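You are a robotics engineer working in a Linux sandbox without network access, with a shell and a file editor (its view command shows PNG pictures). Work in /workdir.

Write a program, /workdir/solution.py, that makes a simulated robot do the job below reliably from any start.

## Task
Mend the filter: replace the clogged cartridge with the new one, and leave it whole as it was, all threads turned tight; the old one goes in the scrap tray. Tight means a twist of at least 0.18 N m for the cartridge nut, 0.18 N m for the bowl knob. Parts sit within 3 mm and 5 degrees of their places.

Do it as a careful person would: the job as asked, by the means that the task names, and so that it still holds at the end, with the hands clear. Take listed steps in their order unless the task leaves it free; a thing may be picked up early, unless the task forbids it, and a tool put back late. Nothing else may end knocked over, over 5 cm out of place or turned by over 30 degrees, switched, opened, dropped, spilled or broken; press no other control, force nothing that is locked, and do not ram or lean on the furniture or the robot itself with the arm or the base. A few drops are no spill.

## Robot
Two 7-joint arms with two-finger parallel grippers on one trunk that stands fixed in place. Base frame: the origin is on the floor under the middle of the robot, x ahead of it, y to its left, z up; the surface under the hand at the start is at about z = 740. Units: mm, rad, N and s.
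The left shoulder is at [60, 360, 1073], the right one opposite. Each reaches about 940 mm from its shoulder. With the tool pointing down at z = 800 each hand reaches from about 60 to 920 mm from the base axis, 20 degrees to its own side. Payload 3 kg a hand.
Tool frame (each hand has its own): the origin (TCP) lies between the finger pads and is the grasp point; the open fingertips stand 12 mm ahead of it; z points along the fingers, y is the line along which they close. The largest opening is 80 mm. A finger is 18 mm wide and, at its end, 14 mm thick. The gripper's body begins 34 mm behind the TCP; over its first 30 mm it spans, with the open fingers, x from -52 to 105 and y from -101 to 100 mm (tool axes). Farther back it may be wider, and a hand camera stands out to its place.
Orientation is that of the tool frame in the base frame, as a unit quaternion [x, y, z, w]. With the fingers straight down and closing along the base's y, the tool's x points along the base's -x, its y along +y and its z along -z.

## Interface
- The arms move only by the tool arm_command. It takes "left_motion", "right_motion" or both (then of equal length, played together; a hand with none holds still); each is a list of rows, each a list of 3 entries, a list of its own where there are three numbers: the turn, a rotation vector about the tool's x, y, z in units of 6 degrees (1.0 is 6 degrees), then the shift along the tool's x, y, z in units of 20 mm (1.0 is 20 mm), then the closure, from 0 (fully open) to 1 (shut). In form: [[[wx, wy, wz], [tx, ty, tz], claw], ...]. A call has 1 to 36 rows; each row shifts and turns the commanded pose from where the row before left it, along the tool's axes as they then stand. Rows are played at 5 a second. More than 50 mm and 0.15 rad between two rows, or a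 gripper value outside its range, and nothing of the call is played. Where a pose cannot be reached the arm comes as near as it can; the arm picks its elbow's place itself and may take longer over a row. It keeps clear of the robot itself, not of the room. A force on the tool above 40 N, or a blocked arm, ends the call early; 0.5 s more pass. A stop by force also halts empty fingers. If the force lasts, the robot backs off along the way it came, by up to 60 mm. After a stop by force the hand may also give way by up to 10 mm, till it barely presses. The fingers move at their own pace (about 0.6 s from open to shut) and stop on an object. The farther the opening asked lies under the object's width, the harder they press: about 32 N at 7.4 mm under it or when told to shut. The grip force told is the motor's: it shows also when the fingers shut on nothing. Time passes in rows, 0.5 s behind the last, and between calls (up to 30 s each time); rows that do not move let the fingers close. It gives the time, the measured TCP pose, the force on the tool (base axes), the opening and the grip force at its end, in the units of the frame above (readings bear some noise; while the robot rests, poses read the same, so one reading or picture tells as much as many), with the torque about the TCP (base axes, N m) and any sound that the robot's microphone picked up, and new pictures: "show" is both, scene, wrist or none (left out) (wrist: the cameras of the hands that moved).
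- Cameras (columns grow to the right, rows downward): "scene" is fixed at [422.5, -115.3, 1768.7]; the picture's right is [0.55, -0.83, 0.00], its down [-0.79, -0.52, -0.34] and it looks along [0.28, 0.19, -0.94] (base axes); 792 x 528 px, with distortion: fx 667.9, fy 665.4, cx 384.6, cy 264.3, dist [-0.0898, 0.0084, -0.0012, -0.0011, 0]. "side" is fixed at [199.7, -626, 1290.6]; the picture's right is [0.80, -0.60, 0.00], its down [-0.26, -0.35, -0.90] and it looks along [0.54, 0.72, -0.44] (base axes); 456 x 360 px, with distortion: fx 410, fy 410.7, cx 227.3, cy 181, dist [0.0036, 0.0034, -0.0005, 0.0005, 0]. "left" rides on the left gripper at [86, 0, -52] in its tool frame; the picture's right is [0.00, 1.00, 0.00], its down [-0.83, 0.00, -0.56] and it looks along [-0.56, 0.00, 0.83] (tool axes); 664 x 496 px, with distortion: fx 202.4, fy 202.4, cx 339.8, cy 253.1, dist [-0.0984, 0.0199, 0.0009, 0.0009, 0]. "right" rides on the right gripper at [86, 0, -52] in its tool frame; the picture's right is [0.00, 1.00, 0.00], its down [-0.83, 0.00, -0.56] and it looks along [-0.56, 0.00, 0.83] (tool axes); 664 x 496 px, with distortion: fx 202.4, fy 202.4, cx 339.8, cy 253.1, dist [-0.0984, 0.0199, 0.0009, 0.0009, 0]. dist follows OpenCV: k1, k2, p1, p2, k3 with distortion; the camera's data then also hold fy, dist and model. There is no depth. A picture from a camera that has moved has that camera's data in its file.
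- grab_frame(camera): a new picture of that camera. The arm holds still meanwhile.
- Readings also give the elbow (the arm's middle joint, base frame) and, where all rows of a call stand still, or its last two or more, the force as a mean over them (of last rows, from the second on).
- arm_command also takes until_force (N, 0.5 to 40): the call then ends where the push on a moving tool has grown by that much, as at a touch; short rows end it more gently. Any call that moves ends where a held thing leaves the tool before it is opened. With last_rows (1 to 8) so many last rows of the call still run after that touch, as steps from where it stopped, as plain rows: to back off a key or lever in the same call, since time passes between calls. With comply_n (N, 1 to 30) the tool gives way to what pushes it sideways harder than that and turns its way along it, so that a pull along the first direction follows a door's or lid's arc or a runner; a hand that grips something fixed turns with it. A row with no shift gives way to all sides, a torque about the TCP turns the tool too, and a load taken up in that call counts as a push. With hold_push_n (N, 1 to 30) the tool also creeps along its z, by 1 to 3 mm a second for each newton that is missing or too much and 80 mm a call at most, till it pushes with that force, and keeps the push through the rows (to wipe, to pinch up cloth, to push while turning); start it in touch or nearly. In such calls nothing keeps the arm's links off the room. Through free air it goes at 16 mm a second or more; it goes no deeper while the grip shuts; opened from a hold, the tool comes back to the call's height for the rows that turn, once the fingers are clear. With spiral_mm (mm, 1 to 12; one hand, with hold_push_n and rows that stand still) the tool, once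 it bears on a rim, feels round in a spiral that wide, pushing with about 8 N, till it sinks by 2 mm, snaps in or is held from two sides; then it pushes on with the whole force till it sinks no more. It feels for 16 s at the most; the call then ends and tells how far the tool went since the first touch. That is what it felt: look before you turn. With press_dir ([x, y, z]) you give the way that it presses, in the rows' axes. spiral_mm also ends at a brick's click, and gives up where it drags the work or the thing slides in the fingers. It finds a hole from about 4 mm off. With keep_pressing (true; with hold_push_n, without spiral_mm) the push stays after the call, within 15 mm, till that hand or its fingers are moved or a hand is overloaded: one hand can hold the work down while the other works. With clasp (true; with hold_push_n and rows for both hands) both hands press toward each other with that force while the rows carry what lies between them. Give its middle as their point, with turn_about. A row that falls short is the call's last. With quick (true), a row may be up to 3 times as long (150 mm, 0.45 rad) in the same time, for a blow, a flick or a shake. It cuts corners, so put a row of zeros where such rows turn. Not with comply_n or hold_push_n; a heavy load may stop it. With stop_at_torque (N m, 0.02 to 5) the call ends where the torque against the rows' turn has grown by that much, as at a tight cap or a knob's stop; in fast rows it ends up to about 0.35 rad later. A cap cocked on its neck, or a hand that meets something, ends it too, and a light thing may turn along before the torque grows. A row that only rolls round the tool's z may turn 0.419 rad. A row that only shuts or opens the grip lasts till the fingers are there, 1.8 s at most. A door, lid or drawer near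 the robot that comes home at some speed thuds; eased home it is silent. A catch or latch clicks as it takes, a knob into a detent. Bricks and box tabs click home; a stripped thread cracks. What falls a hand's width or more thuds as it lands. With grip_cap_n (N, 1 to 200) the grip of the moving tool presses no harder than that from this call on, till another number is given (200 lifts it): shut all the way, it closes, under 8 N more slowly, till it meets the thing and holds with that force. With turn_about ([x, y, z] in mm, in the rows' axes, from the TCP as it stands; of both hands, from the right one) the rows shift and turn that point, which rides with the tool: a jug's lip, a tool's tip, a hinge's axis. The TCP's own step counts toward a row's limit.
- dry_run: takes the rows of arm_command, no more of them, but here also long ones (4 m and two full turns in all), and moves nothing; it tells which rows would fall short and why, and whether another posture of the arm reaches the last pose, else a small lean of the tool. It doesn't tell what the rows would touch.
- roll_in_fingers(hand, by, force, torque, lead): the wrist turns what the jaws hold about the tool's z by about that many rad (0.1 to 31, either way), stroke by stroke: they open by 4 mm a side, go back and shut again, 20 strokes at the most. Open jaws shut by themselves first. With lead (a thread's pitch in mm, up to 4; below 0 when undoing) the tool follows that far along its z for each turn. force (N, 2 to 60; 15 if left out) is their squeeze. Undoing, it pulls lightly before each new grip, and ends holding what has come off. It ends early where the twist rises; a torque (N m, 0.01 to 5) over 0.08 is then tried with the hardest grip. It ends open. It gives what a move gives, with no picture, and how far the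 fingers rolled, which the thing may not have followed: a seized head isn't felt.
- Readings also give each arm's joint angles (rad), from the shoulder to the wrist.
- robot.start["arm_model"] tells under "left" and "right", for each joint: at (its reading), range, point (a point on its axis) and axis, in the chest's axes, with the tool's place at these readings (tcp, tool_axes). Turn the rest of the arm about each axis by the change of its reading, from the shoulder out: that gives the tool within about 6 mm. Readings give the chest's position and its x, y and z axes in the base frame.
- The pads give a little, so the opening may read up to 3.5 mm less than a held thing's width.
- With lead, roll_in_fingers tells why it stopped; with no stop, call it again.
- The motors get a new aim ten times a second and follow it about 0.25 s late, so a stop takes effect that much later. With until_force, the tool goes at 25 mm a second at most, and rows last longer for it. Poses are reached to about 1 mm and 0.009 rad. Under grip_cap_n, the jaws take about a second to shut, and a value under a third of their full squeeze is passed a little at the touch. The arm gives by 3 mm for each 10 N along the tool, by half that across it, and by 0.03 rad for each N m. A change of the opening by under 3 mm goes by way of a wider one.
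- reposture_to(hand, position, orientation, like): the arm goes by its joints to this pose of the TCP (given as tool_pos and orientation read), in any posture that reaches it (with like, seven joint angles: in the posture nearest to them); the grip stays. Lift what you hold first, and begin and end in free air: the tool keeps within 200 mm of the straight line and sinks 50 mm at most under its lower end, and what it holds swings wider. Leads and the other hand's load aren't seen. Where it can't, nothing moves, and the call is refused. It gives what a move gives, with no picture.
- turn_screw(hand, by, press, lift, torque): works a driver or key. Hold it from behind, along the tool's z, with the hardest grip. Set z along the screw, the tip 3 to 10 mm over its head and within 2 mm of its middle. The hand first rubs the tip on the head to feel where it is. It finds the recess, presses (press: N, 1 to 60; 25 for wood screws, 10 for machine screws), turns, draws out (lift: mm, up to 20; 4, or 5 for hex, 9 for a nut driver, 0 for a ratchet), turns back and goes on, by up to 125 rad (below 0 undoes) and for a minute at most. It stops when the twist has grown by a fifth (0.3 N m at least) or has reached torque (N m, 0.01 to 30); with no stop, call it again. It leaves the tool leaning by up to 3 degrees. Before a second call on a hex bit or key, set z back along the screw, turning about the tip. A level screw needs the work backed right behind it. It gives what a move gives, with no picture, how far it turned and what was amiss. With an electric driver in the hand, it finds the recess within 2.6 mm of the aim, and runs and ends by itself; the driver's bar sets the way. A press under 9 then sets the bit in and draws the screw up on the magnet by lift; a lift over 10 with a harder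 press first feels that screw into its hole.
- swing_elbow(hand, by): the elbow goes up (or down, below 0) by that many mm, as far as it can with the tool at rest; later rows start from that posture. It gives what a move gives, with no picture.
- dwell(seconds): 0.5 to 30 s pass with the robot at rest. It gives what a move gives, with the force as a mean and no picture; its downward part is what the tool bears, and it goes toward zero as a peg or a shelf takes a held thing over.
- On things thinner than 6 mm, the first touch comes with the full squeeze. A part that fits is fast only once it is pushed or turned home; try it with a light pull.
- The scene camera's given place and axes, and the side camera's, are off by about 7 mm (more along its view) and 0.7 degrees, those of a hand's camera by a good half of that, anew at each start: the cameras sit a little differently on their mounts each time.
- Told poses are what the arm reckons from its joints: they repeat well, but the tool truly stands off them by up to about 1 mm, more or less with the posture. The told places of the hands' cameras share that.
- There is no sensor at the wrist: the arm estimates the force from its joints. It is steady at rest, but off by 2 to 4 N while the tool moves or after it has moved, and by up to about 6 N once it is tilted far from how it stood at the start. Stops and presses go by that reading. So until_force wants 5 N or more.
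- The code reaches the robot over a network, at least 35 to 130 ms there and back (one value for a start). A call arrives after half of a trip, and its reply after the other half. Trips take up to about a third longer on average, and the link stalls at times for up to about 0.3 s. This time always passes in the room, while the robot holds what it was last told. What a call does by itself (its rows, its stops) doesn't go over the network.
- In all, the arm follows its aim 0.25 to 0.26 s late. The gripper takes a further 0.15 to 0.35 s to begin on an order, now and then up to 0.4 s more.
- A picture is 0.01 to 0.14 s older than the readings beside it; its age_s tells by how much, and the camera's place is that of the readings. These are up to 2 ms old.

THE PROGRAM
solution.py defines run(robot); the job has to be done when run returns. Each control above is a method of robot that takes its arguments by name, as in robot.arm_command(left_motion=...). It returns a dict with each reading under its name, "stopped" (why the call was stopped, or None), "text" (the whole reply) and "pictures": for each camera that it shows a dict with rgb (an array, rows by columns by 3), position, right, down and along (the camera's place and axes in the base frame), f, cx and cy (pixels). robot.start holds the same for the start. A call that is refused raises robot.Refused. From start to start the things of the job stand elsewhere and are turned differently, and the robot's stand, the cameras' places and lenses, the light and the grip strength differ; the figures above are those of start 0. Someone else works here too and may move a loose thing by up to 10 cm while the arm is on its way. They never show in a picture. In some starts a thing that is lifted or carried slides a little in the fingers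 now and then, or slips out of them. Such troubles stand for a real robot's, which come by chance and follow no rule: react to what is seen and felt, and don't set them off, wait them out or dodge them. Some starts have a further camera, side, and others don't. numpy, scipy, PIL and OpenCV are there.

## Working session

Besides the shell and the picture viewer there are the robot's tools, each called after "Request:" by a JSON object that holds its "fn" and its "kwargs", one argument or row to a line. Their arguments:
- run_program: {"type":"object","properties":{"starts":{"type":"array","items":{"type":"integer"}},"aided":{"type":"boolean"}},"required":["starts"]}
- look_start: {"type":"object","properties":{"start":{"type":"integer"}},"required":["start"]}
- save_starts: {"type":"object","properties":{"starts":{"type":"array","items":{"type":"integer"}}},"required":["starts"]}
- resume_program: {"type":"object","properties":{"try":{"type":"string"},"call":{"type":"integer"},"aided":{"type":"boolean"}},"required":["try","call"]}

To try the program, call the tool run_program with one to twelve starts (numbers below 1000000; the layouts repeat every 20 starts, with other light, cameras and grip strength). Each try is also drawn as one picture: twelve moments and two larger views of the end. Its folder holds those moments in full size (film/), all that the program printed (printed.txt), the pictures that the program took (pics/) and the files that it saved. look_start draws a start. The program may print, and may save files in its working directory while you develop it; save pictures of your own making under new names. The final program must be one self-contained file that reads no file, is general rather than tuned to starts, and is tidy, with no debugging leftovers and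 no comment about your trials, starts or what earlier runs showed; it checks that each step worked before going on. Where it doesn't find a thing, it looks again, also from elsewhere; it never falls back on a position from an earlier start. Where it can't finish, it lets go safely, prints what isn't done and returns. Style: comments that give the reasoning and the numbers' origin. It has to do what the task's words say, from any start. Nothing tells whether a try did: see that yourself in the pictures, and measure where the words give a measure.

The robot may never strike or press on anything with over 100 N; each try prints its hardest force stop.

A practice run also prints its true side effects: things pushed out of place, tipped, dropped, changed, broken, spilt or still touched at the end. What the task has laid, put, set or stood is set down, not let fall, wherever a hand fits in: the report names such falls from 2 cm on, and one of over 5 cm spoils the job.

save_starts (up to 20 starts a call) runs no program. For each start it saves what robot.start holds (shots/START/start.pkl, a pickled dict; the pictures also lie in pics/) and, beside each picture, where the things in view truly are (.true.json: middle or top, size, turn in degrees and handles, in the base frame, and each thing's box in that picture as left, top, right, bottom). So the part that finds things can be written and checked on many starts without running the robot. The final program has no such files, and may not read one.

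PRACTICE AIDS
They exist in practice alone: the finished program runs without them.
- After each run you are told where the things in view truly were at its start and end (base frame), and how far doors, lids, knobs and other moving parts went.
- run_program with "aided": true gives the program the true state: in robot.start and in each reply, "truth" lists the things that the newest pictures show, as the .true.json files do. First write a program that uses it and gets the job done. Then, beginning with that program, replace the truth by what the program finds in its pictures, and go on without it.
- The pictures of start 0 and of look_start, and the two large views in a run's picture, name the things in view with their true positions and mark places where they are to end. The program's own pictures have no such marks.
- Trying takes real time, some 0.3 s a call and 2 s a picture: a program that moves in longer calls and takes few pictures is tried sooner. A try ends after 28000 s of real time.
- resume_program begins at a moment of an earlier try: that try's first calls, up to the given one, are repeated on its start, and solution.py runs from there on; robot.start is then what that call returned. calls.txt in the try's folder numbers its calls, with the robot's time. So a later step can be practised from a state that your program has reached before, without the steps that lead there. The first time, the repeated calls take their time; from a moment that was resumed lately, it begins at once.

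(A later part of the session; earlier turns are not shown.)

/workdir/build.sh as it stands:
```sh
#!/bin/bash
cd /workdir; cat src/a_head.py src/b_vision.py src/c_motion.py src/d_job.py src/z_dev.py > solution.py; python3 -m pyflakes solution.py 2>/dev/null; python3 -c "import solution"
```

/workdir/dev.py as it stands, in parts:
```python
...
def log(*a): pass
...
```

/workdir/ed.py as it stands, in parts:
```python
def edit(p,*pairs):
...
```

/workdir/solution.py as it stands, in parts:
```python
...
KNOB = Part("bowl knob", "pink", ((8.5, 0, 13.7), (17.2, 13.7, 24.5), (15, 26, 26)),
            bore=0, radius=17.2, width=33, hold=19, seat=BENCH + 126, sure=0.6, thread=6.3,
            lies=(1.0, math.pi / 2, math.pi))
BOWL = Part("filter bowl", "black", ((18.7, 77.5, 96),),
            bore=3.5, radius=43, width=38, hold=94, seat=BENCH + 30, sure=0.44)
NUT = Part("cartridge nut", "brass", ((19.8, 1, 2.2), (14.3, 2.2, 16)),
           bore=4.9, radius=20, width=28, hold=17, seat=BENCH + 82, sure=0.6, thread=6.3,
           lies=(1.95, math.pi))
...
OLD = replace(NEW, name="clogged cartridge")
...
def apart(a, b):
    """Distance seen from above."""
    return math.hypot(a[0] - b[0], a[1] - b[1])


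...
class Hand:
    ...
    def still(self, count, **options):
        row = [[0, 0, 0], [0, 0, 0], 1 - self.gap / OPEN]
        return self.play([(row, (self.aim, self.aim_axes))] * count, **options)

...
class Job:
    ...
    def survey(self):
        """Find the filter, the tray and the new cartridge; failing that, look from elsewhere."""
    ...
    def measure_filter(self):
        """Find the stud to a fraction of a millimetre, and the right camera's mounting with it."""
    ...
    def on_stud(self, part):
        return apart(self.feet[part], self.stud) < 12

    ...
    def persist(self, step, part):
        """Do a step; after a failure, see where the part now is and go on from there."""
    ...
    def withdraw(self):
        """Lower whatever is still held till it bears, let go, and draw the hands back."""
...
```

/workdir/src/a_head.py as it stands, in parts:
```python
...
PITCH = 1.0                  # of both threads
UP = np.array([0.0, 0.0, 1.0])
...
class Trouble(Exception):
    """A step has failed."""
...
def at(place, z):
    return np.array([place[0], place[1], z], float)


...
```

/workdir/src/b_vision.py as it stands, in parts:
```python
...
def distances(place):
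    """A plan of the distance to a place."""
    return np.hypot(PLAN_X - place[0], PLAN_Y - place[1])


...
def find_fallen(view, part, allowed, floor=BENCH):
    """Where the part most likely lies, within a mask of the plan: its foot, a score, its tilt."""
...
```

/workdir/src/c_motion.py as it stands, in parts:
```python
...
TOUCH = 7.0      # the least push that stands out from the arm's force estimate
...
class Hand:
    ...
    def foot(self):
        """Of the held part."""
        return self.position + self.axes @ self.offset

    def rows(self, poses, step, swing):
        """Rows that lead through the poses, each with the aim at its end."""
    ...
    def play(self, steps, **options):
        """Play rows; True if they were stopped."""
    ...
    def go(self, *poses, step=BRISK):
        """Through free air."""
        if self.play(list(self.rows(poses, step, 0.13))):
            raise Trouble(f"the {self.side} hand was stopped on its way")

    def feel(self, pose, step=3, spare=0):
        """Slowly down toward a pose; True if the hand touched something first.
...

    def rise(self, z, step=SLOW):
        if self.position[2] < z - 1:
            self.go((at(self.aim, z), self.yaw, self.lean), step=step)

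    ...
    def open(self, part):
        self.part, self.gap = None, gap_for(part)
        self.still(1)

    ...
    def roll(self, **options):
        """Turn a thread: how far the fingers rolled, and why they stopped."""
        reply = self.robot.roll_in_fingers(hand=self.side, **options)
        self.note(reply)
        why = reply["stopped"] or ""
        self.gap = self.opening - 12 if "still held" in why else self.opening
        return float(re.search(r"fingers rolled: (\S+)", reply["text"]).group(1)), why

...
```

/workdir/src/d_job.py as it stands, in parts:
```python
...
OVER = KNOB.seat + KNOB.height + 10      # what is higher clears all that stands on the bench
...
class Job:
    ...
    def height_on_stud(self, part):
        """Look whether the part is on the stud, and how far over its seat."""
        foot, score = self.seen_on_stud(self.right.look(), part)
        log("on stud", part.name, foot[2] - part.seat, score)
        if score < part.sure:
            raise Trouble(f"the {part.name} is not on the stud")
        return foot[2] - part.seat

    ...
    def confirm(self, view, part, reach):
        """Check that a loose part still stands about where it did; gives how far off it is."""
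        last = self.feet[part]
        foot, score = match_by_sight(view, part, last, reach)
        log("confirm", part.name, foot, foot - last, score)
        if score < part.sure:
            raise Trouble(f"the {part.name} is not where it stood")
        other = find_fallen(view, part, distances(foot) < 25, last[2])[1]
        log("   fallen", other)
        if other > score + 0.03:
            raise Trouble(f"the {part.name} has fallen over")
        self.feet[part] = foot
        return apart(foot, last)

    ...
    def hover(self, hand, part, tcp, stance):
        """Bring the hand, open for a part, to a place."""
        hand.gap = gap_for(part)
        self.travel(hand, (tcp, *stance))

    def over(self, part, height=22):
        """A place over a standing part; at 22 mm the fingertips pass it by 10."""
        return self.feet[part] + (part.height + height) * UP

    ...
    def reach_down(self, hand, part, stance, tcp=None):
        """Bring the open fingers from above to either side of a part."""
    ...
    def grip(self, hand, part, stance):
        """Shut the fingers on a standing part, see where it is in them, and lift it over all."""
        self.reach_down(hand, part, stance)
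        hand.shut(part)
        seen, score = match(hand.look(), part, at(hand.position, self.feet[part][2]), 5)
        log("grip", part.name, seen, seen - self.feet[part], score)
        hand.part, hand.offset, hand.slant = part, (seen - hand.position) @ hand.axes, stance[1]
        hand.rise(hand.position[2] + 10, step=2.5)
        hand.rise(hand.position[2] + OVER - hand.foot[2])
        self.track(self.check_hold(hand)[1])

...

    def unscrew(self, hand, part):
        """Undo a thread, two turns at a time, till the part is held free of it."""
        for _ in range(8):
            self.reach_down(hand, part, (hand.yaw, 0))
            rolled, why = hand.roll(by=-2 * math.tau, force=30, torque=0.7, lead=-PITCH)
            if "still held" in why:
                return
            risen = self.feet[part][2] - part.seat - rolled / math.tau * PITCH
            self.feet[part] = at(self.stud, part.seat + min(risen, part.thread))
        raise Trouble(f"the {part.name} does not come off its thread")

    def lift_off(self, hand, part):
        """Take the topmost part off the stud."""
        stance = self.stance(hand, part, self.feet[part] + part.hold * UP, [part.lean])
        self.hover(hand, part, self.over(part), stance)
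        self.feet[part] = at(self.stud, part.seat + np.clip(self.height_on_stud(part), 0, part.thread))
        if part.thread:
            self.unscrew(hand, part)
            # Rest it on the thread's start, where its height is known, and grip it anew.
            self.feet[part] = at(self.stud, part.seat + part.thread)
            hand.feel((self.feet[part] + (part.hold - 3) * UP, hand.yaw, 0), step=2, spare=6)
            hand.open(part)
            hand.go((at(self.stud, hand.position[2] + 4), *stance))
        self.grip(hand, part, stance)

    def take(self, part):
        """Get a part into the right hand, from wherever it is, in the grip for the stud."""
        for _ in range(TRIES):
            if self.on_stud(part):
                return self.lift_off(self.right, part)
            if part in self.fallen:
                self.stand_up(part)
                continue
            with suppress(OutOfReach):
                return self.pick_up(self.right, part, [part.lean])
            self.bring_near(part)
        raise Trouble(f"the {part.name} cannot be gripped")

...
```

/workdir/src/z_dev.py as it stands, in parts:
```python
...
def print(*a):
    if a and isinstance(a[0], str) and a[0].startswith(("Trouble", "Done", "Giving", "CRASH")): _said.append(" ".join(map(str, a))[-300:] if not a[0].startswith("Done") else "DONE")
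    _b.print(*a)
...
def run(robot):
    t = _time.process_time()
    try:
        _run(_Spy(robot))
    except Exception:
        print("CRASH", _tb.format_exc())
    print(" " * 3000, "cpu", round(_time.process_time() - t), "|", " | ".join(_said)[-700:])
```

```bash
cd /workdir && cat slips.py; for n in 012 013 014 015; do python3 slips.py $n; done 2>&1 | cut -c1-220
```

```text
import re,sys,glob
for run in sorted(glob.glob('runs/'+sys.argv[1]+'*')):
    L=open(run+'/printed.txt').read().split('\n')
    for i,l in enumerate(L):
        m=re.match(r'Trouble: the (.*) has slipped',l)
        if not m: continue
        ps=[re.search(r'^(\d+) \[.*? [lr] p (\[.*?\]).* op (\S+)',x) for x in L[max(0,i-14):i]]
        ps=[f'{p[1]}{p[2]}{p[3]}' for p in ps if p][-3:]
        T=lambda xs:[t[0] for x in xs if 'T:' in x for t in [re.search(r'(?<='+m[1]+r' )\[.*?\] yaw \S+ tilt \S+',x)] if t]
        b=T(L[:i]); a=T(L[i:i+12])
        print(run[5:],m[1],*ps,'|',b[-2:],a[-1:], 'LEFT' if 'left the tool' in ''.join(L[i-3:i]) else '')
014_start0 clogged cartridge 99[699.7, 19.5, 812.9]54.5 101[699.5, 20.0, 823.2]54.5 102[699.5, 20.4, 890.4]41.7 | ['[700.0, 21.0, 807.0] yaw -90.0 tilt 1', '[700.0, 20.0, 796.0] yaw -85.0 tilt 0'] [] LEFT
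014_start1 bowl knob 32[649.4, -79.9, 899.2]32.8 33[649.1, -80.1, 918.5]32.8 36[547.6, -245.5, 918.8]20.9 | ['[650.0, -80.0, 914.0] yaw 152.0 tilt 0', '[557.0, -167.0, 757.0] yaw -124.0 tilt 161'] ['[541.0, -172.0, 753.0
014_start10 bowl knob 33[650.4, 19.5, 920.7]33.1 36[554.4, -150.3, 919.4]33.1 37[555.6, -149.9, 820.3]20.9 | ['[554.0, -151.0, 913.0] yaw 163.0 tilt 1', '[444.0, -103.0, 753.0] yaw -35.0 tilt 180'] [] LEFT
014_start10 bowl knob 136[564.6, -148.6, 757.3]32.9 137[564.9, -148.7, 921.6]32.9 139[564.7, -149.3, 920.5]20.7 | ['[538.0, -142.0, 770.0] yaw 84.0 tilt 93', '[511.0, -135.0, 753.0] yaw 57.0 tilt 0'] [] LEFT
014_start10 cartridge nut 278[492.6, 136.8, 756.9]28.3 280[492.1, 136.9, 766.9]28.3 281[492.0, 137.2, 919.0]16.1 | ['[492.0, 136.0, 758.0] yaw -19.0 tilt 0', '[493.0, 136.0, 748.0] yaw -7.0 tilt 0'] [] 
014_start13 clogged cartridge 98[550.7, -80.7, 811.9]54.2 100[550.1, -80.3, 821.6]54.2 101[550.6, -80.2, 944.4]42.0 | ['[549.0, -80.0, 806.0] yaw -90.0 tilt 0', '[551.0, -80.0, 796.0] yaw -87.0 tilt 0'] [] 
014_start19 bowl knob 32[699.5, 19.9, 901.3]32.9 33[699.4, 19.6, 920.0]32.9 36[613.8, -155.4, 921.1]20.7 | ['[699.0, 20.0, 914.0] yaw 149.0 tilt 0', '[614.0, -178.0, 760.0] yaw 173.0 tilt 119'] ['[610.0, -200.0, 753.0] y
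014_start2 clogged cartridge 100[650.2, -80.1, 821.2]54.2 101[649.5, -79.2, 943.6]54.2 104[633.5, -319.0, 944.2]41.9 | ['[650.0, -79.0, 928.0] yaw -90.0 tilt 0', '[624.0, -205.0, 766.0] yaw -118.0 tilt 0'] [] LEFT
014_start2 clogged cartridge 121[623.6, -205.4, 781.8]54.6 123[623.8, -205.3, 791.8]54.6 124[623.3, -205.7, 869.2]41.9 | ['[623.0, -204.0, 776.0] yaw -118.0 tilt 0', '[624.0, -204.0, 766.0] yaw -122.0 tilt 0'] [] LEFT
014_start2 filter bowl 251[483.0, -178.6, 833.9]37.8 253[483.1, -178.6, 843.9]37.8 254[482.1, -178.4, 973.9]26.0 | ['[483.0, -179.0, 798.0] yaw -93.0 tilt 0', '[478.0, -232.0, 788.0] yaw -98.0 tilt 0'] [] LEFT
014_start2 filter bowl 268[477.7, -231.6, 834.3]37.5 270[477.5, -231.4, 844.1]37.5 271[477.0, -231.6, 912.1]26.0 | ['[478.0, -232.0, 798.0] yaw -98.0 tilt 0', '[483.0, -216.0, 788.0] yaw -107.0 tilt 0'] ['[421.0, -245.0,
014_start5 filter bowl 220[534.1, -181.7, 833.8]37.8 222[533.9, -182.0, 843.6]37.8 223[534.0, -181.9, 906.5]26.2 | ['[533.0, -181.0, 798.0] yaw -93.0 tilt 0', '[550.0, -194.0, 788.0] yaw -94.0 tilt 0'] [] LEFT
014_start7 cartridge nut 82[699.6, -80.3, 918.6]28.5 85[542.2, 36.2, 918.4]28.5 86[543.0, 36.7, 854.7]16.4 | ['[543.0, 36.0, 910.0] yaw 144.0 tilt 0', '[545.0, 35.0, 748.0] yaw 130.0 tilt 0'] [] LEFT
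015_start1 new cartridge 134[594.7, 27.5, 792.2]54.5 135[594.0, 27.1, 943.7]54.5 138[505.6, 46.0, 943.8]42.0 | ['[594.0, 28.0, 928.0] yaw -88.0 tilt 0', '[560.0, 35.0, 766.0] yaw -81.0 tilt 0'] [] LEFT
015_start1 new cartridge 155[560.3, 35.0, 782.0]53.6 157[559.9, 34.6, 791.2]53.6 158[560.2, 34.5, 921.8]42.0 | ['[560.0, 35.0, 775.0] yaw -81.0 tilt 0', '[559.0, 34.0, 766.0] yaw -80.0 tilt 0'] [] LEFT
015_start10 cartridge nut 85[650.1, 19.2, 919.0]27.8 88[498.7, 140.9, 918.8]27.8 89[498.8, 141.5, 796.5]15.6 | ['[499.0, 141.0, 909.0] yaw 161.0 tilt 1', '[499.0, 142.0, 748.0] yaw 165.0 tilt 0'] [] LEFT
015_start10 new cartridge 160[593.3, 361.8, 944.2]53.8 184[425.9, -234.7, 944.8]53.8 185[426.1, -234.5, 849.4]42.1 | ['[428.0, -235.0, 929.0] yaw 100.0 tilt 0', '[428.0, -234.0, 766.0] yaw 102.0 tilt 0'] [] LEFT
015_start13 cartridge nut 181[477.7, 101.7, 756.5]28.3 183[476.8, 100.9, 766.8]28.3 184[476.9, 101.0, 840.3]15.7 | ['[475.0, 102.0, 758.0] yaw -178.0 tilt 0', '[476.0, 102.0, 748.0] yaw -178.0 tilt 0'] [] LEFT
015_start13 cartridge nut 202[477.9, 102.3, 757.0]28.3 204[477.7, 101.5, 767.1]28.3 205[478.0, 101.4, 841.5]15.7 | ['[476.0, 102.0, 758.0] yaw -178.0 tilt 0', '[476.0, 106.0, 748.0] yaw -178.0 tilt 0'] [] LEFT
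```

```bash
cd /workdir && cat ed.py build.sh dev.py && python3 - <<'E'
from ed import edit
edit('src/d_job.py',
('''        other = find_fallen(view, part, distances(foot) < 25, last[2])[1]
        log("   fallen", other)
        if other > score + 0.03:
            raise''','''        # From far above, the knob and the nut look the same either way up.
        close = view.eye[2] < foot[2] + part.height + 120
        if close and find_fallen(view, part, distances(foot) < 25, last[2])[1] > score + 0.03:
            raise'''),
(('    def unscrew(self','    def take(self'),'''    def unscrew(self, hand, part):
        """Undo a thread, two turns at a time, and leave the part resting on the thread's start."""
        risen = self.feet[part][2] - part.seat
        for _ in range(8):
            self.reach_down(hand, part, (hand.yaw, 0))
            rolled, why = hand.roll(by=-2 * math.tau, force=30, torque=0.7, lead=-PITCH)
            risen -= rolled / math.tau * PITCH
            # The wrist's light pull does not always tell that the part is free.
            free = "still held" in why or risen > part.thread + PITCH
            self.feet[part] = at(self.stud, part.seat + (part.thread if free else min(risen, part.thread)))
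            if "still held" in why:
                hand.feel((self.feet[part] + (part.hold - 3) * UP, hand.yaw, 0), step=2, spare=6)
            if free:
                return hand.open(part)
        raise Trouble(f"the {part.name} does not come off its thread")

    def lift_off(self, hand, part):
        """Take the topmost part off the stud."""
        stance = self.stance(hand, part, self.feet[part] + part.hold * UP, [part.lean])
        self.hover(hand, part, self.over(part), stance)
        self.feet[part] = at(self.stud, part.seat + np.clip(self.height_on_stud(part), 0, part.thread))
        if part.thread:
            self.unscrew(hand, part)
            hand.go((at(self.stud, hand.position[2] + 4), *stance))
        self.grip(hand, part, stance)

'''),
('''        hand.rise(hand.position[2] + 10, step=2.5)
        hand.rise(hand.position[2] + OVER''','''        if hand.pull(10):
            hand.open(part)
            raise Trouble(f"the {part.name} is stuck")
        hand.rise(hand.position[2] + OVER'''))
edit('src/c_motion.py',
('''    def rise(self''','''    def pull(self, height):
        """Lift gently; True if something holds the hand back."""
        steps = self.rows([(self.aim + height * UP, self.yaw, self.lean)], 2.5, 0.05)
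        return self.play(list(steps), until_force=2 * TOUCH)

    def rise(self'''))
E
sed -n '/def unscrew/,/def slip_on/p' src/d_job.py
```

```text
def edit(p,*pairs):
    s=open(p).read()
    for a,b in pairs:
        if isinstance(a,tuple):
            i=s.index(a[0]); j=s.index(a[1],i+1) if a[1] else len(s); s=s[:i]+b+s[j:]
        else:
            assert a in s,a; s=s.replace(a,b)
    open(p,'w').write(s)
#!/bin/bash
cd /workdir; cat src/a_head.py src/b_vision.py src/c_motion.py src/d_job.py src/z_dev.py > solution.py; python3 -m pyflakes solution.py 2>/dev/null; python3 -c "import solution"
import pickle,json,glob,time,sys,os
exec(open('/workdir/src/a_head.py').read()+open('/workdir/src/b_vision.py').read())
np.set_printoptions(precision=2,suppress=True,linewidth=170)
def log(*a): pass
def pic(f):
    d={k:(np.array(v) if isinstance(v,list) else v) for k,v in json.load(open(f[:-4]+'.json')).items()}
    d['rgb']=cv2.imread(f)[:,:,::-1].copy(); return d
def pics(run,cam='right'): return sorted(glob.glob(f'/workdir/runs/{run}/pics/*_{cam}.png'))
def zoom(v,p,c,size=300,tilt=np.eye(3),label=''):
    uv=v.project(outline(p,(v.eye-c)@tilt)[0]@tilt.T+c); lo=uv.min(0); hi=uv.max(0); sz=max(hi-lo)*1.5+10; sc=size/sz; o=(lo+hi)/2-sz/2
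    im=cv2.warpAffine(np.clip(v.rgb,0,255).astype('u1')[:,:,::-1],np.array([[sc,0,-o[0]*sc],[0,sc,-o[1]*sc]]),(size,size),flags=cv2.INTER_CUBIC)
    for u in (uv-o)*sc: cv2.circle(im,tuple(np.round(u).astype(int)),1,(0,255,0),-1)
    cv2.putText(im,label,(3,14),0,0.45,(0,255,255),1)
    return im
def sheet(ims,cols,out='/workdir/v/a.png'):
    while len(ims)%cols: ims.append(ims[0]*0)
    cv2.imwrite(out,np.vstack([np.hstack(ims[i:i+cols]) for i in range(0,len(ims),cols)]))
    def unscrew(self, hand, part):
        """Undo a thread, two turns at a time, and leave the part resting on the thread's start."""
        risen = self.feet[part][2] - part.seat
        for _ in range(8):
            self.reach_down(hand, part, (hand.yaw, 0))
            rolled, why = hand.roll(by=-2 * math.tau, force=30, torque=0.7, lead=-PITCH)
            risen -= rolled / math.tau * PITCH
            # The wrist's light pull does not always tell that the part is free.
            free = "still held" in why or risen > part.thread + PITCH
            self.feet[part] = at(self.stud, part.seat + (part.thread if free else min(risen, part.thread)))
            if "still held" in why:
                hand.feel((self.feet[part] + (part.hold - 3) * UP, hand.yaw, 0), step=2, spare=6)
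            if free:
                return hand.open(part)
        raise Trouble(f"the {part.name} does not come off its thread")

    def lift_off(self, hand, part):
        """Take the topmost part off the stud."""
        stance = self.stance(hand, part, self.feet[part] + part.hold * UP, [part.lean])
        self.hover(hand, part, self.over(part), stance)
        self.feet[part] = at(self.stud, part.seat + np.clip(self.height_on_stud(part), 0, part.thread))
        if part.thread:
            self.unscrew(hand, part)
            hand.go((at(self.stud, hand.position[2] + 4), *stance))
        self.grip(hand, part, stance)

    def take(self, part):
        """Get a part into the right hand, from wherever it is, in the grip for the stud."""
        for _ in range(TRIES):
            if self.on_stud(part):
                return self.lift_off(self.right, part)
            if part in self.fallen:
                self.stand_up(part)
                continue
            with suppress(OutOfReach):
                return self.pick_up(self.right, part, [part.lean])
            self.bring_near(part)
        raise Trouble(f"the {part.name} cannot be gripped")

    def slip_on(self, hand):
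```

```bash
cd /workdir && ./build.sh && grep -n "def pull" -A5 src/c_motion.py && grep -n "hand.pull" -B2 -A4 src/d_job.py && grep -n "close = " -B2 -A3 src/d_job.py; ls runs | tail -3
```

```text
137:    def pull(self, height):
138-        """Lift gently; True if something holds the hand back."""
139-        steps = self.rows([(self.aim + height * UP, self.yaw, self.lean)], 2.5, 0.05)
140-        return self.play(list(steps), until_force=2 * TOUCH)
141-
142-    def rise(self, z, step=SLOW):
303-        log("grip", part.name, seen, seen - self.feet[part], score)
304-        hand.part, hand.offset, hand.slant = part, (seen - hand.position) @ hand.axes, stance[1]
305:        if hand.pull(10):
306-            hand.open(part)
307-            raise Trouble(f"the {part.name} is stuck")
308-        hand.rise(hand.position[2] + OVER - hand.foot[2])
309-        self.track(self.check_hold(hand)[1])
160-            raise Trouble(f"the {part.name} is not where it stood")
161-        # From far above, the knob and the nut look the same either way up.
162:        close = view.eye[2] < foot[2] + part.height + 120
163-        if close and find_fallen(view, part, distances(foot) < 25, last[2])[1] > score + 0.03:
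164-            raise Trouble(f"the {part.name} has fallen over")
165-        self.feet[part] = foot
015_start19
015_start6
015_start9
```

```bash
cd /workdir && cat > src/z_drop.py <<'E'

# ================================================================= DEV ONLY: drop test
_SEED = 1
_travel = Job.travel
_plan = {}
def _dropping(self, hand, pose):
    part = hand.part
    if part in _plan and apart(hand.foot, self.stud) < 8 and apart(pose[0], self.stud) > 100:
        d = _plan.pop(part)
        way = (pose[0] - hand.position)[:2]; way /= np.linalg.norm(way)
        hand.go((hand.aim + at(way * d, 0), hand.yaw, hand.lean))
        print(f"Trouble: DROP {part.name} at {d:.0f}")
        gap = hand.gap; hand.gap = part.width + 8; hand.still(3)
        hand.go((hand.aim + 25 * UP, hand.yaw, hand.lean))
        hand.gap = gap; hand.still(1)
    return _travel(self, hand, pose)
Job.travel = _dropping

def _run(robot):
    rng = np.random.default_rng([_SEED, int(abs(sum(robot.start["right_tool_pos"])) * 10)])
    for part, low, high in ((KNOB, 8, 80), (BOWL, 8, 95), (NUT, 8, 70), (OLD, 9, 85)):
        _plan[part] = rng.uniform(low, high)
    job = Job(robot)
    job.survey(); job.measure_filter()
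    for step in [(job.take_off, KNOB), (job.take_off, BOWL), (job.take_off, NUT), (job.scrap, OLD)]:
        try:
            job.persist(*step); print("Trouble: OK")
        except Trouble as t:
            print("Giving up", t)
            if job.on_stud(step[1]): break
    job.withdraw()
TRIES = 4
E
sed -i 's/_said.append(" ".join(map(str, a))\[-300:\]/_said.append(" ".join(map(str, a))[-300:].replace("Trouble: ", "").replace("the ", "").replace(" has slipped out of fingers", " slip")/; s/print(" " \* 3000, "cpu", round(_time.process_time() - t), "|", " | ".join(_said)\[-700:\])/print("." * 0 + "\\n" * 0 + " " * 3000, "cpu", round(_time.process_time() - t), "|", " | ".join(_said)[-1400:])/' src/z_dev.py && ./build.sh && cat src/z_drop.py >> solution.py && python3 -c "import solution" && tail -12 src/z_dev.py
```

```text
_said = []
def print(*a):
    if a and isinstance(a[0], str) and a[0].startswith(("Trouble", "Done", "Giving", "CRASH")): _said.append(" ".join(map(str, a))[-300:].replace("Trouble: ", "").replace("the ", "").replace(" has slipped out of fingers", " slip") if not a[0].startswith("Done") else "DONE")
    _b.print(*a)
_run = run
def run(robot):
    t = _time.process_time()
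    try:
        _run(_Spy(robot))
    except Exception:
        print("CRASH", _tb.format_exc())
    print("." * 0 + "\n" * 0 + " " * 3000, "cpu", round(_time.process_time() - t), "|", " | ".join(_said)[-1400:])
```

Request:
{"fn": "run_program", "kwargs": {
  "starts": [3,4,8,9,12,14,15,16,18,6,11,17],
  "aided": true
}}

```text
start 3: the program ran to its end; ended at 997 s after 359 calls; force stops 0; side effects: vf bowl on the floor; picture: runs/016_start3/film.png
truly, at the start (base frame, mm): new cartridge middle [677.0, 25.0, 766.0], turned 155.0 degrees; filter bowl middle [650.0, -80.0, 818.0], turned -90.0 degrees; cartridge nut middle [650.0, -80.0, 830.0], turned -90.0 degrees; bowl knob middle [650.0, -80.0, 879.0], turned -90.0 degrees; clogged cartridge middle [650.0, -80.0, 796.0], turned -90.0 degrees; scrap tray top [655.0, -360.0, 744.0], turned -90.0 degrees; scrap tray middle [655.0, -360.0, 757.0], turned -90.0 degrees
truly, at the end (base frame, mm): new cartridge middle [677.0, 25.0, 766.0], turned 155.0 degrees; filter bowl middle [193.0, 222.0, 43.0], turned 33.0 degrees; cartridge nut middle [-124.0, -190.0, 54.0], turned 129.0 degrees; bowl knob middle [519.0, -226.0, 753.0], turned -20.0 degrees; clogged cartridge middle [650.0, -80.0, 796.0], turned -90.0 degrees; scrap tray top [655.0, -360.0, 744.0], turned -90.0 degrees; scrap tray middle [655.0, -360.0, 757.0], turned -90.0 degrees
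                                                                                                                                                                                                                                                                                                                                                                                                                                                                                                                                                                                                                                                                                                                                                                                                                                                                                                                                                                                                                                                                                                                                                                                                                                                                                                                                                                                                                                                                                                                                                                                                                                                                                                                                                                                                                           cpu 140 | DROP bowl knob at 52 | bowl knob slip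 | OK | DROP filter bowl at 57 | filter bowl slip | filter bowl is nowhere to be seen | filter bowl is nowhere to be seen | filter bowl is nowhere to be seen | Giving up 4 tries with filter bowl have failed | DROP cartridge nut at 8 | cartridge nut slip | cartridge nut is nowhere to be seen | cartridge nut is nowhere to be seen | cartridge nut is nowhere to be seen | Giving up 4 tries with cartridge nut have failed | right hand has no room or reach for clogged cartridge | right hand has no room or reach for clogged cartridge | right hand has no room or reach for clogged cartridge | right hand has no room or reach for clogged cartridge | Giving up 4 tries with clogged cartridge have failed

start 4: the program ran to its end; ended at 558 s after 233 calls; force stops 0; side effects: vf bowl on the floor; picture: runs/016_start4/film.png
truly, at the start (base frame, mm): new cartridge middle [587.0, 195.0, 766.0], turned -139.0 degrees; filter bowl middle [600.0, -30.0, 818.0], turned -90.0 degrees; cartridge nut middle [600.0, -30.0, 830.0], turned -90.0 degrees; bowl knob middle [600.0, -30.0, 879.0], turned -90.0 degrees; clogged cartridge middle [600.0, -30.0, 796.0], turned -90.0 degrees; scrap tray top [605.0, -310.0, 744.0], turned -90.0 degrees; scrap tray middle [605.0, -310.0, 757.0], turned -90.0 degrees; filter leaflet middle [877.0, -72.0, 873.0], turned -88.0 degrees
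truly, at the end (base frame, mm): new cartridge middle [587.0, 195.0, 766.0], turned -139.0 degrees; filter bowl middle [825.0, 13.0, 43.0], turned -128.0 degrees; cartridge nut middle [600.0, -30.0, 830.0], turned -90.0 degrees; bowl knob middle [504.0, -200.0, 753.0], turned 177.0 degrees; clogged cartridge middle [600.0, -30.0, 796.0], turned -90.0 degrees; scrap tray top [605.0, -310.0, 744.0], turned -90.0 degrees; scrap tray middle [605.0, -310.0, 757.0], turned -90.0 degrees
                                                                                                                                                                                                                                                                                                                                                                                                                                                                                                                                                                                                                                                                                                                                                                                                                                                                                                                                                                                                                                                                                                                                                                                                                                                                                                                                                                                                                                                                                                                                                                                                                                                                                                                                                                                                                                                                                                                                                                                       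                                                                                                                                                                                                                                                                                                                                                cpu 61 | DROP bowl knob at 20 | bowl knob slip | OK | DROP filter bowl at 69 | filter bowl slip | filter bowl is nowhere to be seen | filter bowl is nowhere to be seen | filter bowl is nowhere to be seen | Giving up 4 tries with filter bowl have failed

start 8: the program ran to its end; ended at 1140 s after 420 calls; force stops 0; side effects: vf knob on the floor; vf old was dropped, not set down; vf bowl was dropped, not set down; vf nut was dropped, not set down; picture: runs/016_start8/film.png
truly, at the start (base frame, mm): new cartridge middle [698.0, 46.0, 766.0], turned -52.0 degrees; filter bowl middle [750.0, -80.0, 818.0], turned -90.0 degrees; cartridge nut middle [750.0, -80.0, 830.0], turned -90.0 degrees; bowl knob middle [750.0, -80.0, 879.0], turned -90.0 degrees; clogged cartridge middle [750.0, -80.0, 796.0], turned -90.0 degrees; scrap tray top [755.0, -360.0, 744.0], turned -90.0 degrees; scrap tray middle [755.0, -360.0, 757.0], turned -90.0 degrees
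truly, at the end (base frame, mm): new cartridge middle [698.0, 46.0, 766.0], turned -52.0 degrees; filter bowl middle [604.0, -211.0, 788.0], turned -55.0 degrees; cartridge nut middle [169.0, 2.0, 54.0], turned 42.0 degrees; bowl knob middle [-617.0, -266.0, 17.0], turned -4.0 degrees; clogged cartridge middle [777.0, -240.0, 768.0], turned -17.0 degrees; scrap tray top [755.0, -360.0, 744.0], turned -90.0 degrees
                                                                                                                                                                                                                                                                                                                                                                                                                                                                                                                                                                                                                                                                                                                                                                                                                                                                                                                                                                                                                                                                                                                                                                                                                                                                                                                                                                                                                                                                                                                                                                                                                                                                                                                                                                                                                                                                            cpu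 223 | DROP bowl knob at 45 | bowl knob slip | bowl knob is nowhere to be seen | bowl knob is nowhere to be seen | bowl knob is nowhere to be seen | Giving up 4 tries with bowl knob have failed | DROP filter bowl at 76 | filter bowl slip | OK | DROP cartridge nut at 10 | cartridge nut slip | cartridge nut is nowhere to be seen | cartridge nut is nowhere to be seen | cartridge nut is nowhere to be seen | Giving up 4 tries with cartridge nut have failed | DROP clogged cartridge at 13 | clogged cartridge slip | clogged cartridge is nowhere to be seen | clogged cartridge is nowhere to be seen | clogged cartridge is nowhere to be seen | Giving up 4 tries with clogged cartridge have failed

start 9: the program ran to its end; ended at 967 s after 341 calls; force stops 0; side effects: vf old was dropped, not set down; picture: runs/016_start9/film.png
truly, at the start (base frame, mm): new cartridge middle [515.0, 290.0, 766.0], turned -89.0 degrees; filter bowl middle [550.0, 70.0, 818.0], turned -90.0 degrees; cartridge nut middle [550.0, 70.0, 830.0], turned -90.0 degrees; bowl knob middle [550.0, 70.0, 879.0], turned -90.0 degrees; clogged cartridge middle [550.0, 70.0, 796.0], turned -90.0 degrees; scrap tray top [555.0, -210.0, 744.0], turned -90.0 degrees; scrap tray middle [555.0, -210.0, 757.0], turned -90.0 degrees; filter leaflet middle [804.0, -9.0, 873.0], turned -97.0 degrees
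truly, at the end (base frame, mm): new cartridge middle [515.0, 290.0, 766.0], turned -89.0 degrees; filter bowl middle [259.0, 32.0, 788.0], turned -142.0 degrees; cartridge nut middle [375.0, -18.0, 748.0], turned -126.0 degrees; bowl knob middle [386.0, -121.0, 753.0], turned -52.0 degrees; clogged cartridge middle [408.0, 73.0, 768.0], turned -93.0 degrees; scrap tray top [555.0, -210.0, 744.0], turned -90.0 degrees; scrap tray middle [555.0, -210.0, 757.0], turned -90.0 degrees
                                                                                                                                                                                                                                                                                                                                                                                                                                                                                                                                                                                                                                                                                                                                                                                                                                                                                                                                                                                                                                                                                                                                                                                                                                                                                                                                                                                                                                                                                                                                                                                                                                                                                                                                                                                                                                                                                                                                                                                       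                               cpu 123 | DROP bowl knob at 41 | bowl knob slip | OK | DROP filter bowl at 39 | filter bowl slip | filter bowl is nowhere to be seen | filter bowl is nowhere to be seen | filter bowl is nowhere to be seen | Giving up 4 tries with filter bowl have failed | DROP cartridge nut at 22 | cartridge nut slip | OK | right hand has no room or reach for clogged cartridge | DROP clogged cartridge at 69 | clogged cartridge slip | clogged cartridge is nowhere to be seen | clogged cartridge is nowhere to be seen | Giving up 4 tries with clogged cartridge have failed

start 12: the program ran to its end; ended at 992 s after 386 calls; force stops 0; side effects: vf bowl is still touched; vf old was dropped, not set down; vf nut was dropped, not set down; vf bowl was dropped, not set down; picture: runs/016_start12/film.png
truly, at the start (base frame, mm): new cartridge middle [649.0, 87.0, 766.0], turned 129.0 degrees; filter bowl middle [550.0, -30.0, 818.0], turned -90.0 degrees; cartridge nut middle [550.0, -30.0, 830.0], turned -90.0 degrees; bowl knob middle [550.0, -30.0, 879.0], turned -90.0 degrees; clogged cartridge middle [550.0, -30.0, 796.0], turned -90.0 degrees; scrap tray top [555.0, -310.0, 744.0], turned -90.0 degrees; scrap tray middle [555.0, -310.0, 757.0], turned -90.0 degrees
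truly, at the end (base frame, mm): new cartridge middle [649.0, 87.0, 766.0], turned 129.0 degrees; filter bowl middle [199.0, -211.0, 768.0], turned -72.0 degrees; cartridge nut middle [374.0, -113.0, 748.0], turned 48.0 degrees; bowl knob middle [438.0, -190.0, 753.0], turned 133.0 degrees; clogged cartridge middle [355.0, -9.0, 766.0], turned -104.0 degrees; scrap tray top [555.0, -310.0, 744.0], turned -90.0 degrees; scrap tray middle [555.0, -310.0, 757.0], turned -90.0 degrees
                                                                                                                                                                                                                                                                                                                                                                                                                                                                                                                                                                                                                                                                                                                                                                                                                                                                                                                                                                                                                                                                                                                                                                                                                                                                                                                                                                                                                                                                                                                                                                                                                                                                                                                                                                                                                                                                                                                                                                     cpu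 108 | DROP bowl knob at 18 | bowl knob slip | OK | DROP filter bowl at 44 | filter bowl slip | filter bowl is nowhere to be seen | filter bowl is nowhere to be seen | filter bowl is nowhere to be seen | Giving up 4 tries with filter bowl have failed | DROP cartridge nut at 55 | cartridge nut slip | cartridge nut slip | OK | right hand has no room or reach for clogged cartridge | DROP clogged cartridge at 17 | clogged cartridge slip | right hand has no room or reach for clogged cartridge | right hand has no room or reach for clogged cartridge | Giving up 4 tries with clogged cartridge have failed

start 14: the program ran to its end; ended at 573 s after 232 calls; force stops 0; side effects: none; picture: runs/016_start14/film.png
truly, at the start (base frame, mm): new cartridge middle [688.0, 51.0, 766.0], turned -127.0 degrees; filter bowl middle [650.0, -80.0, 818.0], turned -90.0 degrees; cartridge nut middle [650.0, -80.0, 830.0], turned -90.0 degrees; bowl knob middle [650.0, -80.0, 879.0], turned -90.0 degrees; clogged cartridge middle [650.0, -80.0, 796.0], turned -90.0 degrees; scrap tray top [655.0, -360.0, 744.0], turned -90.0 degrees; scrap tray middle [655.0, -360.0, 757.0], turned -90.0 degrees
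truly, at the end (base frame, mm): new cartridge middle [688.0, 51.0, 766.0], turned -127.0 degrees; filter bowl middle [650.0, -80.0, 818.0], turned -90.0 degrees; cartridge nut middle [650.0, -80.0, 830.0], turned -90.0 degrees; bowl knob middle [641.0, -88.0, 879.0], turned 148.0 degrees; clogged cartridge middle [650.0, -80.0, 796.0], turned -90.0 degrees; scrap tray top [655.0, -360.0, 744.0], turned -90.0 degrees; scrap tray middle [655.0, -360.0, 757.0], turned -90.0 degrees
                                                                                                                                                                                                                                                                                                                                                                                                                                                                                                                                                                                                                                                                                                                                                                                                                                                                                                                                                                                                                                                                                                                                                                                                                                                                                                                                                                                                                                                                                                                                                                                                                                                                                                                                                                                                                                                                                                                                                                                        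                                                                                                                                                                                               cpu 105 | DROP bowl knob at 14 | bowl knob slip | bowl knob is nowhere to be seen | bowl knob is nowhere to be seen | right hand has no room or reach for bowl knob | Giving up 4 tries with bowl knob have failed | filter bowl is not on stud | filter bowl is nowhere to be seen | filter bowl is nowhere to be seen | filter bowl is nowhere to be seen | Giving up 4 tries with filter bowl have failed

start 15: the program ran to its end; ended at 1566 s after 683 calls; force stops 0; side effects: vf bowl is still touched; vf old was dropped, not set down; picture: runs/016_start15/film.png
truly, at the start (base frame, mm): new cartridge middle [455.0, 135.0, 766.0], turned -71.0 degrees; filter bowl middle [550.0, 20.0, 818.0], turned -90.0 degrees; cartridge nut middle [550.0, 20.0, 830.0], turned -90.0 degrees; bowl knob middle [550.0, 20.0, 879.0], turned -90.0 degrees; clogged cartridge middle [550.0, 20.0, 796.0], turned -90.0 degrees; scrap tray top [555.0, -260.0, 744.0], turned -90.0 degrees; scrap tray middle [555.0, -260.0, 757.0], turned -90.0 degrees; filter leaflet middle [891.0, 132.0, 873.0], turned -95.0 degrees
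truly, at the end (base frame, mm): new cartridge middle [455.0, 135.0, 766.0], turned -71.0 degrees; filter bowl middle [199.0, -100.0, 768.0], turned -96.0 degrees; cartridge nut middle [280.0, -36.0, 757.0], turned 150.0 degrees; bowl knob middle [454.0, -152.0, 753.0], turned 54.0 degrees; clogged cartridge middle [525.0, -158.0, 768.0], turned -8.0 degrees; scrap tray top [555.0, -261.0, 744.0], turned -90.0 degrees; scrap tray middle [555.0, -261.0, 757.0], turned -90.0 degrees
                                                                                                                                                                                                                                                                                                                                                                                                                                                                                                                                                                                                                                                                                                                                                                                                                                                                                                                                                                                                                                                                                                                                                                                                                                                                                                                                                                                                                                                                                                                                                                                                                                                                                                                                                                                                        cpu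 249 | DROP bowl knob at 19 | bowl knob slip | bowl knob cannot be gripped | bowl knob cannot be gripped | OK | DROP filter bowl at 50 | filter bowl slip | filter bowl is nowhere to be seen | filter bowl is nowhere to be seen | filter bowl is nowhere to be seen | Giving up 4 tries with filter bowl have failed | DROP cartridge nut at 10 | cartridge nut slip | cartridge nut is nowhere to be seen | cartridge nut is nowhere to be seen | cartridge nut is nowhere to be seen | Giving up 4 tries with cartridge nut have failed | DROP clogged cartridge at 84 | clogged cartridge slip | clogged cartridge is nowhere to be seen | clogged cartridge is nowhere to be seen | clogged cartridge is nowhere to be seen | Giving up 4 tries with clogged cartridge have failed

start 16: the program ran to its end; ended at 647 s after 273 calls; force stops 4, the hardest at 52 N; side effects: none; picture: runs/016_start16/film.png
truly, at the start (base frame, mm): new cartridge middle [694.0, 176.0, 766.0], turned -62.0 degrees; filter bowl middle [750.0, -80.0, 818.0], turned -90.0 degrees; cartridge nut middle [750.0, -80.0, 830.0], turned -90.0 degrees; bowl knob middle [750.0, -80.0, 879.0], turned -90.0 degrees; clogged cartridge middle [750.0, -80.0, 796.0], turned -90.0 degrees; scrap tray top [755.0, -360.0, 744.0], turned -90.0 degrees
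truly, at the end (base frame, mm): new cartridge middle [694.0, 176.0, 766.0], turned -62.0 degrees; filter bowl middle [738.0, -90.0, 838.0], turned -81.0 degrees; cartridge nut middle [750.0, -80.0, 830.0], turned -90.0 degrees; bowl knob middle [626.0, -231.0, 753.0], turned -154.0 degrees; clogged cartridge middle [750.0, -80.0, 796.0], turned -90.0 degrees; scrap tray top [755.0, -360.0, 744.0], turned -90.0 degrees
                                                                                                                                                                                                                                                                                                                                                                                                                                                                                                                                                                                                                                                                                                                                                                                                                                                                                                                                                                                                                                                                                                                                                                                                                                                                                                                                                                                                                                                                                                                                                                                                                                                                                                                                                                                                                                                                                   cpu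 131 | DROP bowl knob at 73 | bowl knob slip | OK | DROP filter bowl at 29 | filter bowl slip | filter bowl is nowhere to be seen | filter bowl is nowhere to be seen | filter bowl is nowhere to be seen | Giving up 4 tries with filter bowl have failed | cartridge nut is not on stud | right hand was stopped on its way | right hand was stopped on its way | right hand was stopped on its way | Giving up 4 tries with cartridge nut have failed | right hand was stopped on its way | right hand has no room or reach for clogged cartridge | clogged cartridge is nowhere to be seen | right hand has no room or reach for clogged cartridge | Giving up 4 tries with clogged cartridge have failed

start 18: the program ran to its end; ended at 678 s after 280 calls; force stops 3, the hardest at 56 N; side effects: none; picture: runs/016_start18/film.png
truly, at the start (base frame, mm): new cartridge middle [551.0, 126.0, 766.0], turned 43.0 degrees; filter bowl middle [700.0, 70.0, 818.0], turned -90.0 degrees; cartridge nut middle [700.0, 70.0, 830.0], turned -90.0 degrees; bowl knob middle [700.0, 70.0, 879.0], turned -90.0 degrees; clogged cartridge middle [700.0, 70.0, 796.0], turned -90.0 degrees; scrap tray top [705.0, -210.0, 744.0], turned -90.0 degrees; scrap tray middle [705.0, -210.0, 757.0], turned -90.0 degrees
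truly, at the end (base frame, mm): new cartridge middle [551.0, 126.0, 766.0], turned 43.0 degrees; filter bowl middle [695.0, 55.0, 838.0], turned -90.0 degrees; cartridge nut middle [700.0, 70.0, 830.0], turned -90.0 degrees; bowl knob middle [578.0, -83.0, 753.0], turned 32.0 degrees; clogged cartridge middle [700.0, 70.0, 796.0], turned -90.0 degrees; scrap tray top [705.0, -210.0, 744.0], turned -90.0 degrees
                                                                                                                                                                                                                                                                                                                                                                                                                                                                                                                                                                                                                                                                                                                                                                                                                                                                                                                                                                                                                                                                                                                                                                                                                                                                                                                                                                                                                                                                                                                                                                                                                                                                                                                                                                                                                            cpu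 109 | DROP bowl knob at 19 | bowl knob slip | OK | DROP filter bowl at 33 | filter bowl slip | filter bowl is nowhere to be seen | filter bowl is nowhere to be seen | filter bowl is nowhere to be seen | Giving up 4 tries with filter bowl have failed | right hand was stopped on its way | right hand was stopped on its way | right hand was stopped on its way | right hand has no room or reach for cartridge nut | Giving up 4 tries with cartridge nut have failed | right hand has no room or reach for clogged cartridge | right hand has no room or reach for clogged cartridge | right hand has no room or reach for clogged cartridge | right hand has no room or reach for clogged cartridge | Giving up 4 tries with clogged cartridge have failed

start 6: the program ran to its end; ended at 697 s after 373 calls; force stops 4, the hardest at 54 N; side effects: none; picture: runs/016_start6/film.png
truly, at the start (base frame, mm): new cartridge middle [820.0, 229.0, 766.0], turned -99.0 degrees; filter bowl middle [750.0, 20.0, 818.0], turned -90.0 degrees; cartridge nut middle [750.0, 20.0, 830.0], turned -90.0 degrees; bowl knob middle [750.0, 20.0, 879.0], turned -90.0 degrees; clogged cartridge middle [750.0, 20.0, 796.0], turned -90.0 degrees; scrap tray top [755.0, -260.0, 744.0], turned -90.0 degrees; scrap tray middle [755.0, -260.0, 757.0], turned -90.0 degrees
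truly, at the end (base frame, mm): new cartridge middle [820.0, 229.0, 766.0], turned -99.0 degrees; filter bowl middle [741.0, 39.0, 837.0], turned -97.0 degrees; cartridge nut middle [750.0, 20.0, 830.0], turned -90.0 degrees; bowl knob middle [636.0, -138.0, 753.0], turned -44.0 degrees; clogged cartridge middle [750.0, 20.0, 796.0], turned -90.0 degrees; scrap tray top [755.0, -260.0, 744.0], turned -90.0 degrees
                                                                                                                                                                                                                                                                                                                                                                                                                                                                                                                                                                                                                                                                                                                                                                                                                                                                                                                                                                                                                                                                                                                                                                                                                                                                                                                                                                                                                                                                                                                                                                                                                                                                                                                                                                                                                                                                                                                                                                                                                                                          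                                                               cpu 84 | DROP bowl knob at 58 | bowl knob slip | OK | DROP filter bowl at 21 | filter bowl slip | filter bowl is nowhere to be seen | filter bowl is nowhere to be seen | filter bowl is nowhere to be seen | Giving up 4 tries with filter bowl have failed | right hand was stopped on its way | left hand was stopped on its way | fingers met something on way to cartridge nut | right hand was stopped on its way | Giving up 4 tries with cartridge nut have failed

start 11: the program ran to its end; ended at 1208 s after 436 calls; force stops 4, the hardest at 56 N; side effects: vf old was dropped, not set down; picture: runs/016_start11/film.png
truly, at the start (base frame, mm): new cartridge middle [498.0, 187.0, 766.0], turned -42.0 degrees; filter bowl middle [600.0, 20.0, 818.0], turned -90.0 degrees; cartridge nut middle [600.0, 20.0, 830.0], turned -90.0 degrees; bowl knob middle [600.0, 20.0, 879.0], turned -90.0 degrees; clogged cartridge middle [600.0, 20.0, 796.0], turned -90.0 degrees; scrap tray top [605.0, -260.0, 744.0], turned -90.0 degrees; scrap tray middle [605.0, -260.0, 757.0], turned -90.0 degrees
truly, at the end (base frame, mm): new cartridge middle [498.0, 187.0, 766.0], turned -42.0 degrees; filter bowl middle [468.0, -75.0, 783.0], turned -90.0 degrees; cartridge nut middle [364.0, 46.0, 748.0], turned -38.0 degrees; bowl knob middle [475.0, -133.0, 753.0], turned -33.0 degrees; clogged cartridge middle [602.0, -121.0, 768.0], turned -178.0 degrees; scrap tray top [605.0, -262.0, 744.0], turned -89.0 degrees; scrap tray middle [605.0, -262.0, 757.0], turned -89.0 degrees
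                                                                                                                                                                                                                                                                                                                                                                                                                                                                                                                                                                                                                                                                                                                                                                                                                                                                                                                                                                                                                                                                                                                                                                                                                                                                                                                                                                                                                                                                                                                                                                                                                                                                                                                                                                                                                                            cpu 162 | DROP bowl knob at 75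 | bowl knob slip | bowl knob cannot be gripped | OK | DROP filter bowl at 70 | filter bowl slip | filter bowl is nowhere to be seen | filter bowl is nowhere to be seen | filter bowl is nowhere to be seen | Giving up 4 tries with filter bowl have failed | DROP cartridge nut at 36 | cartridge nut slip | right hand was stopped on its way | right hand was stopped on its way | right hand was stopped on its way | Giving up 4 tries with cartridge nut have failed | DROP clogged cartridge at 14 | clogged cartridge slip | clogged cartridge is nowhere to be seen | clogged cartridge is nowhere to be seen | clogged cartridge is nowhere to be seen | Giving up 4 tries with clogged cartridge have failed

start 17: the program ran to its end; ended at 471 s after 180 calls; force stops 0; side effects: none; picture: runs/016_start17/film.png
truly, at the start (base frame, mm): new cartridge middle [738.0, 132.0, 766.0], turned 106.0 degrees; filter bowl middle [700.0, 20.0, 818.0], turned -90.0 degrees; cartridge nut middle [700.0, 20.0, 830.0], turned -90.0 degrees; bowl knob middle [700.0, 20.0, 879.0], turned -90.0 degrees; clogged cartridge middle [700.0, 20.0, 796.0], turned -90.0 degrees; scrap tray top [705.0, -260.0, 744.0], turned -90.0 degrees; scrap tray middle [705.0, -260.0, 757.0], turned -90.0 degrees
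truly, at the end (base frame, mm): new cartridge middle [738.0, 132.0, 766.0], turned 106.0 degrees; filter bowl middle [686.0, 13.0, 838.0], turned -86.0 degrees; cartridge nut middle [700.0, 20.0, 830.0], turned -90.0 degrees; bowl knob middle [573.0, -128.0, 753.0], turned 69.0 degrees; clogged cartridge middle [700.0, 20.0, 796.0], turned -90.0 degrees; scrap tray top [705.0, -260.0, 744.0], turned -90.0 degrees
                                                                                                                                                                                                                                                                                                                                                                                                                                                                                                                                                                                                                                                                                                                                                                                                                                                                                                                                                                                                                                                                                                                                                                                                                                                                                                                                                                                                                                                                                                                                                                                                                                                                                                                                                                                                                                                                                                                                                                                                                                                           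                                                                                                                                                                                                                                                                             cpu 51 | DROP bowl knob at 26 | bowl knob slip | OK | DROP filter bowl at 9 | filter bowl slip | filter bowl is nowhere to be seen | filter bowl is nowhere to be seen | filter bowl is nowhere to be seen | Giving up 4 tries with filter bowl have failed
```

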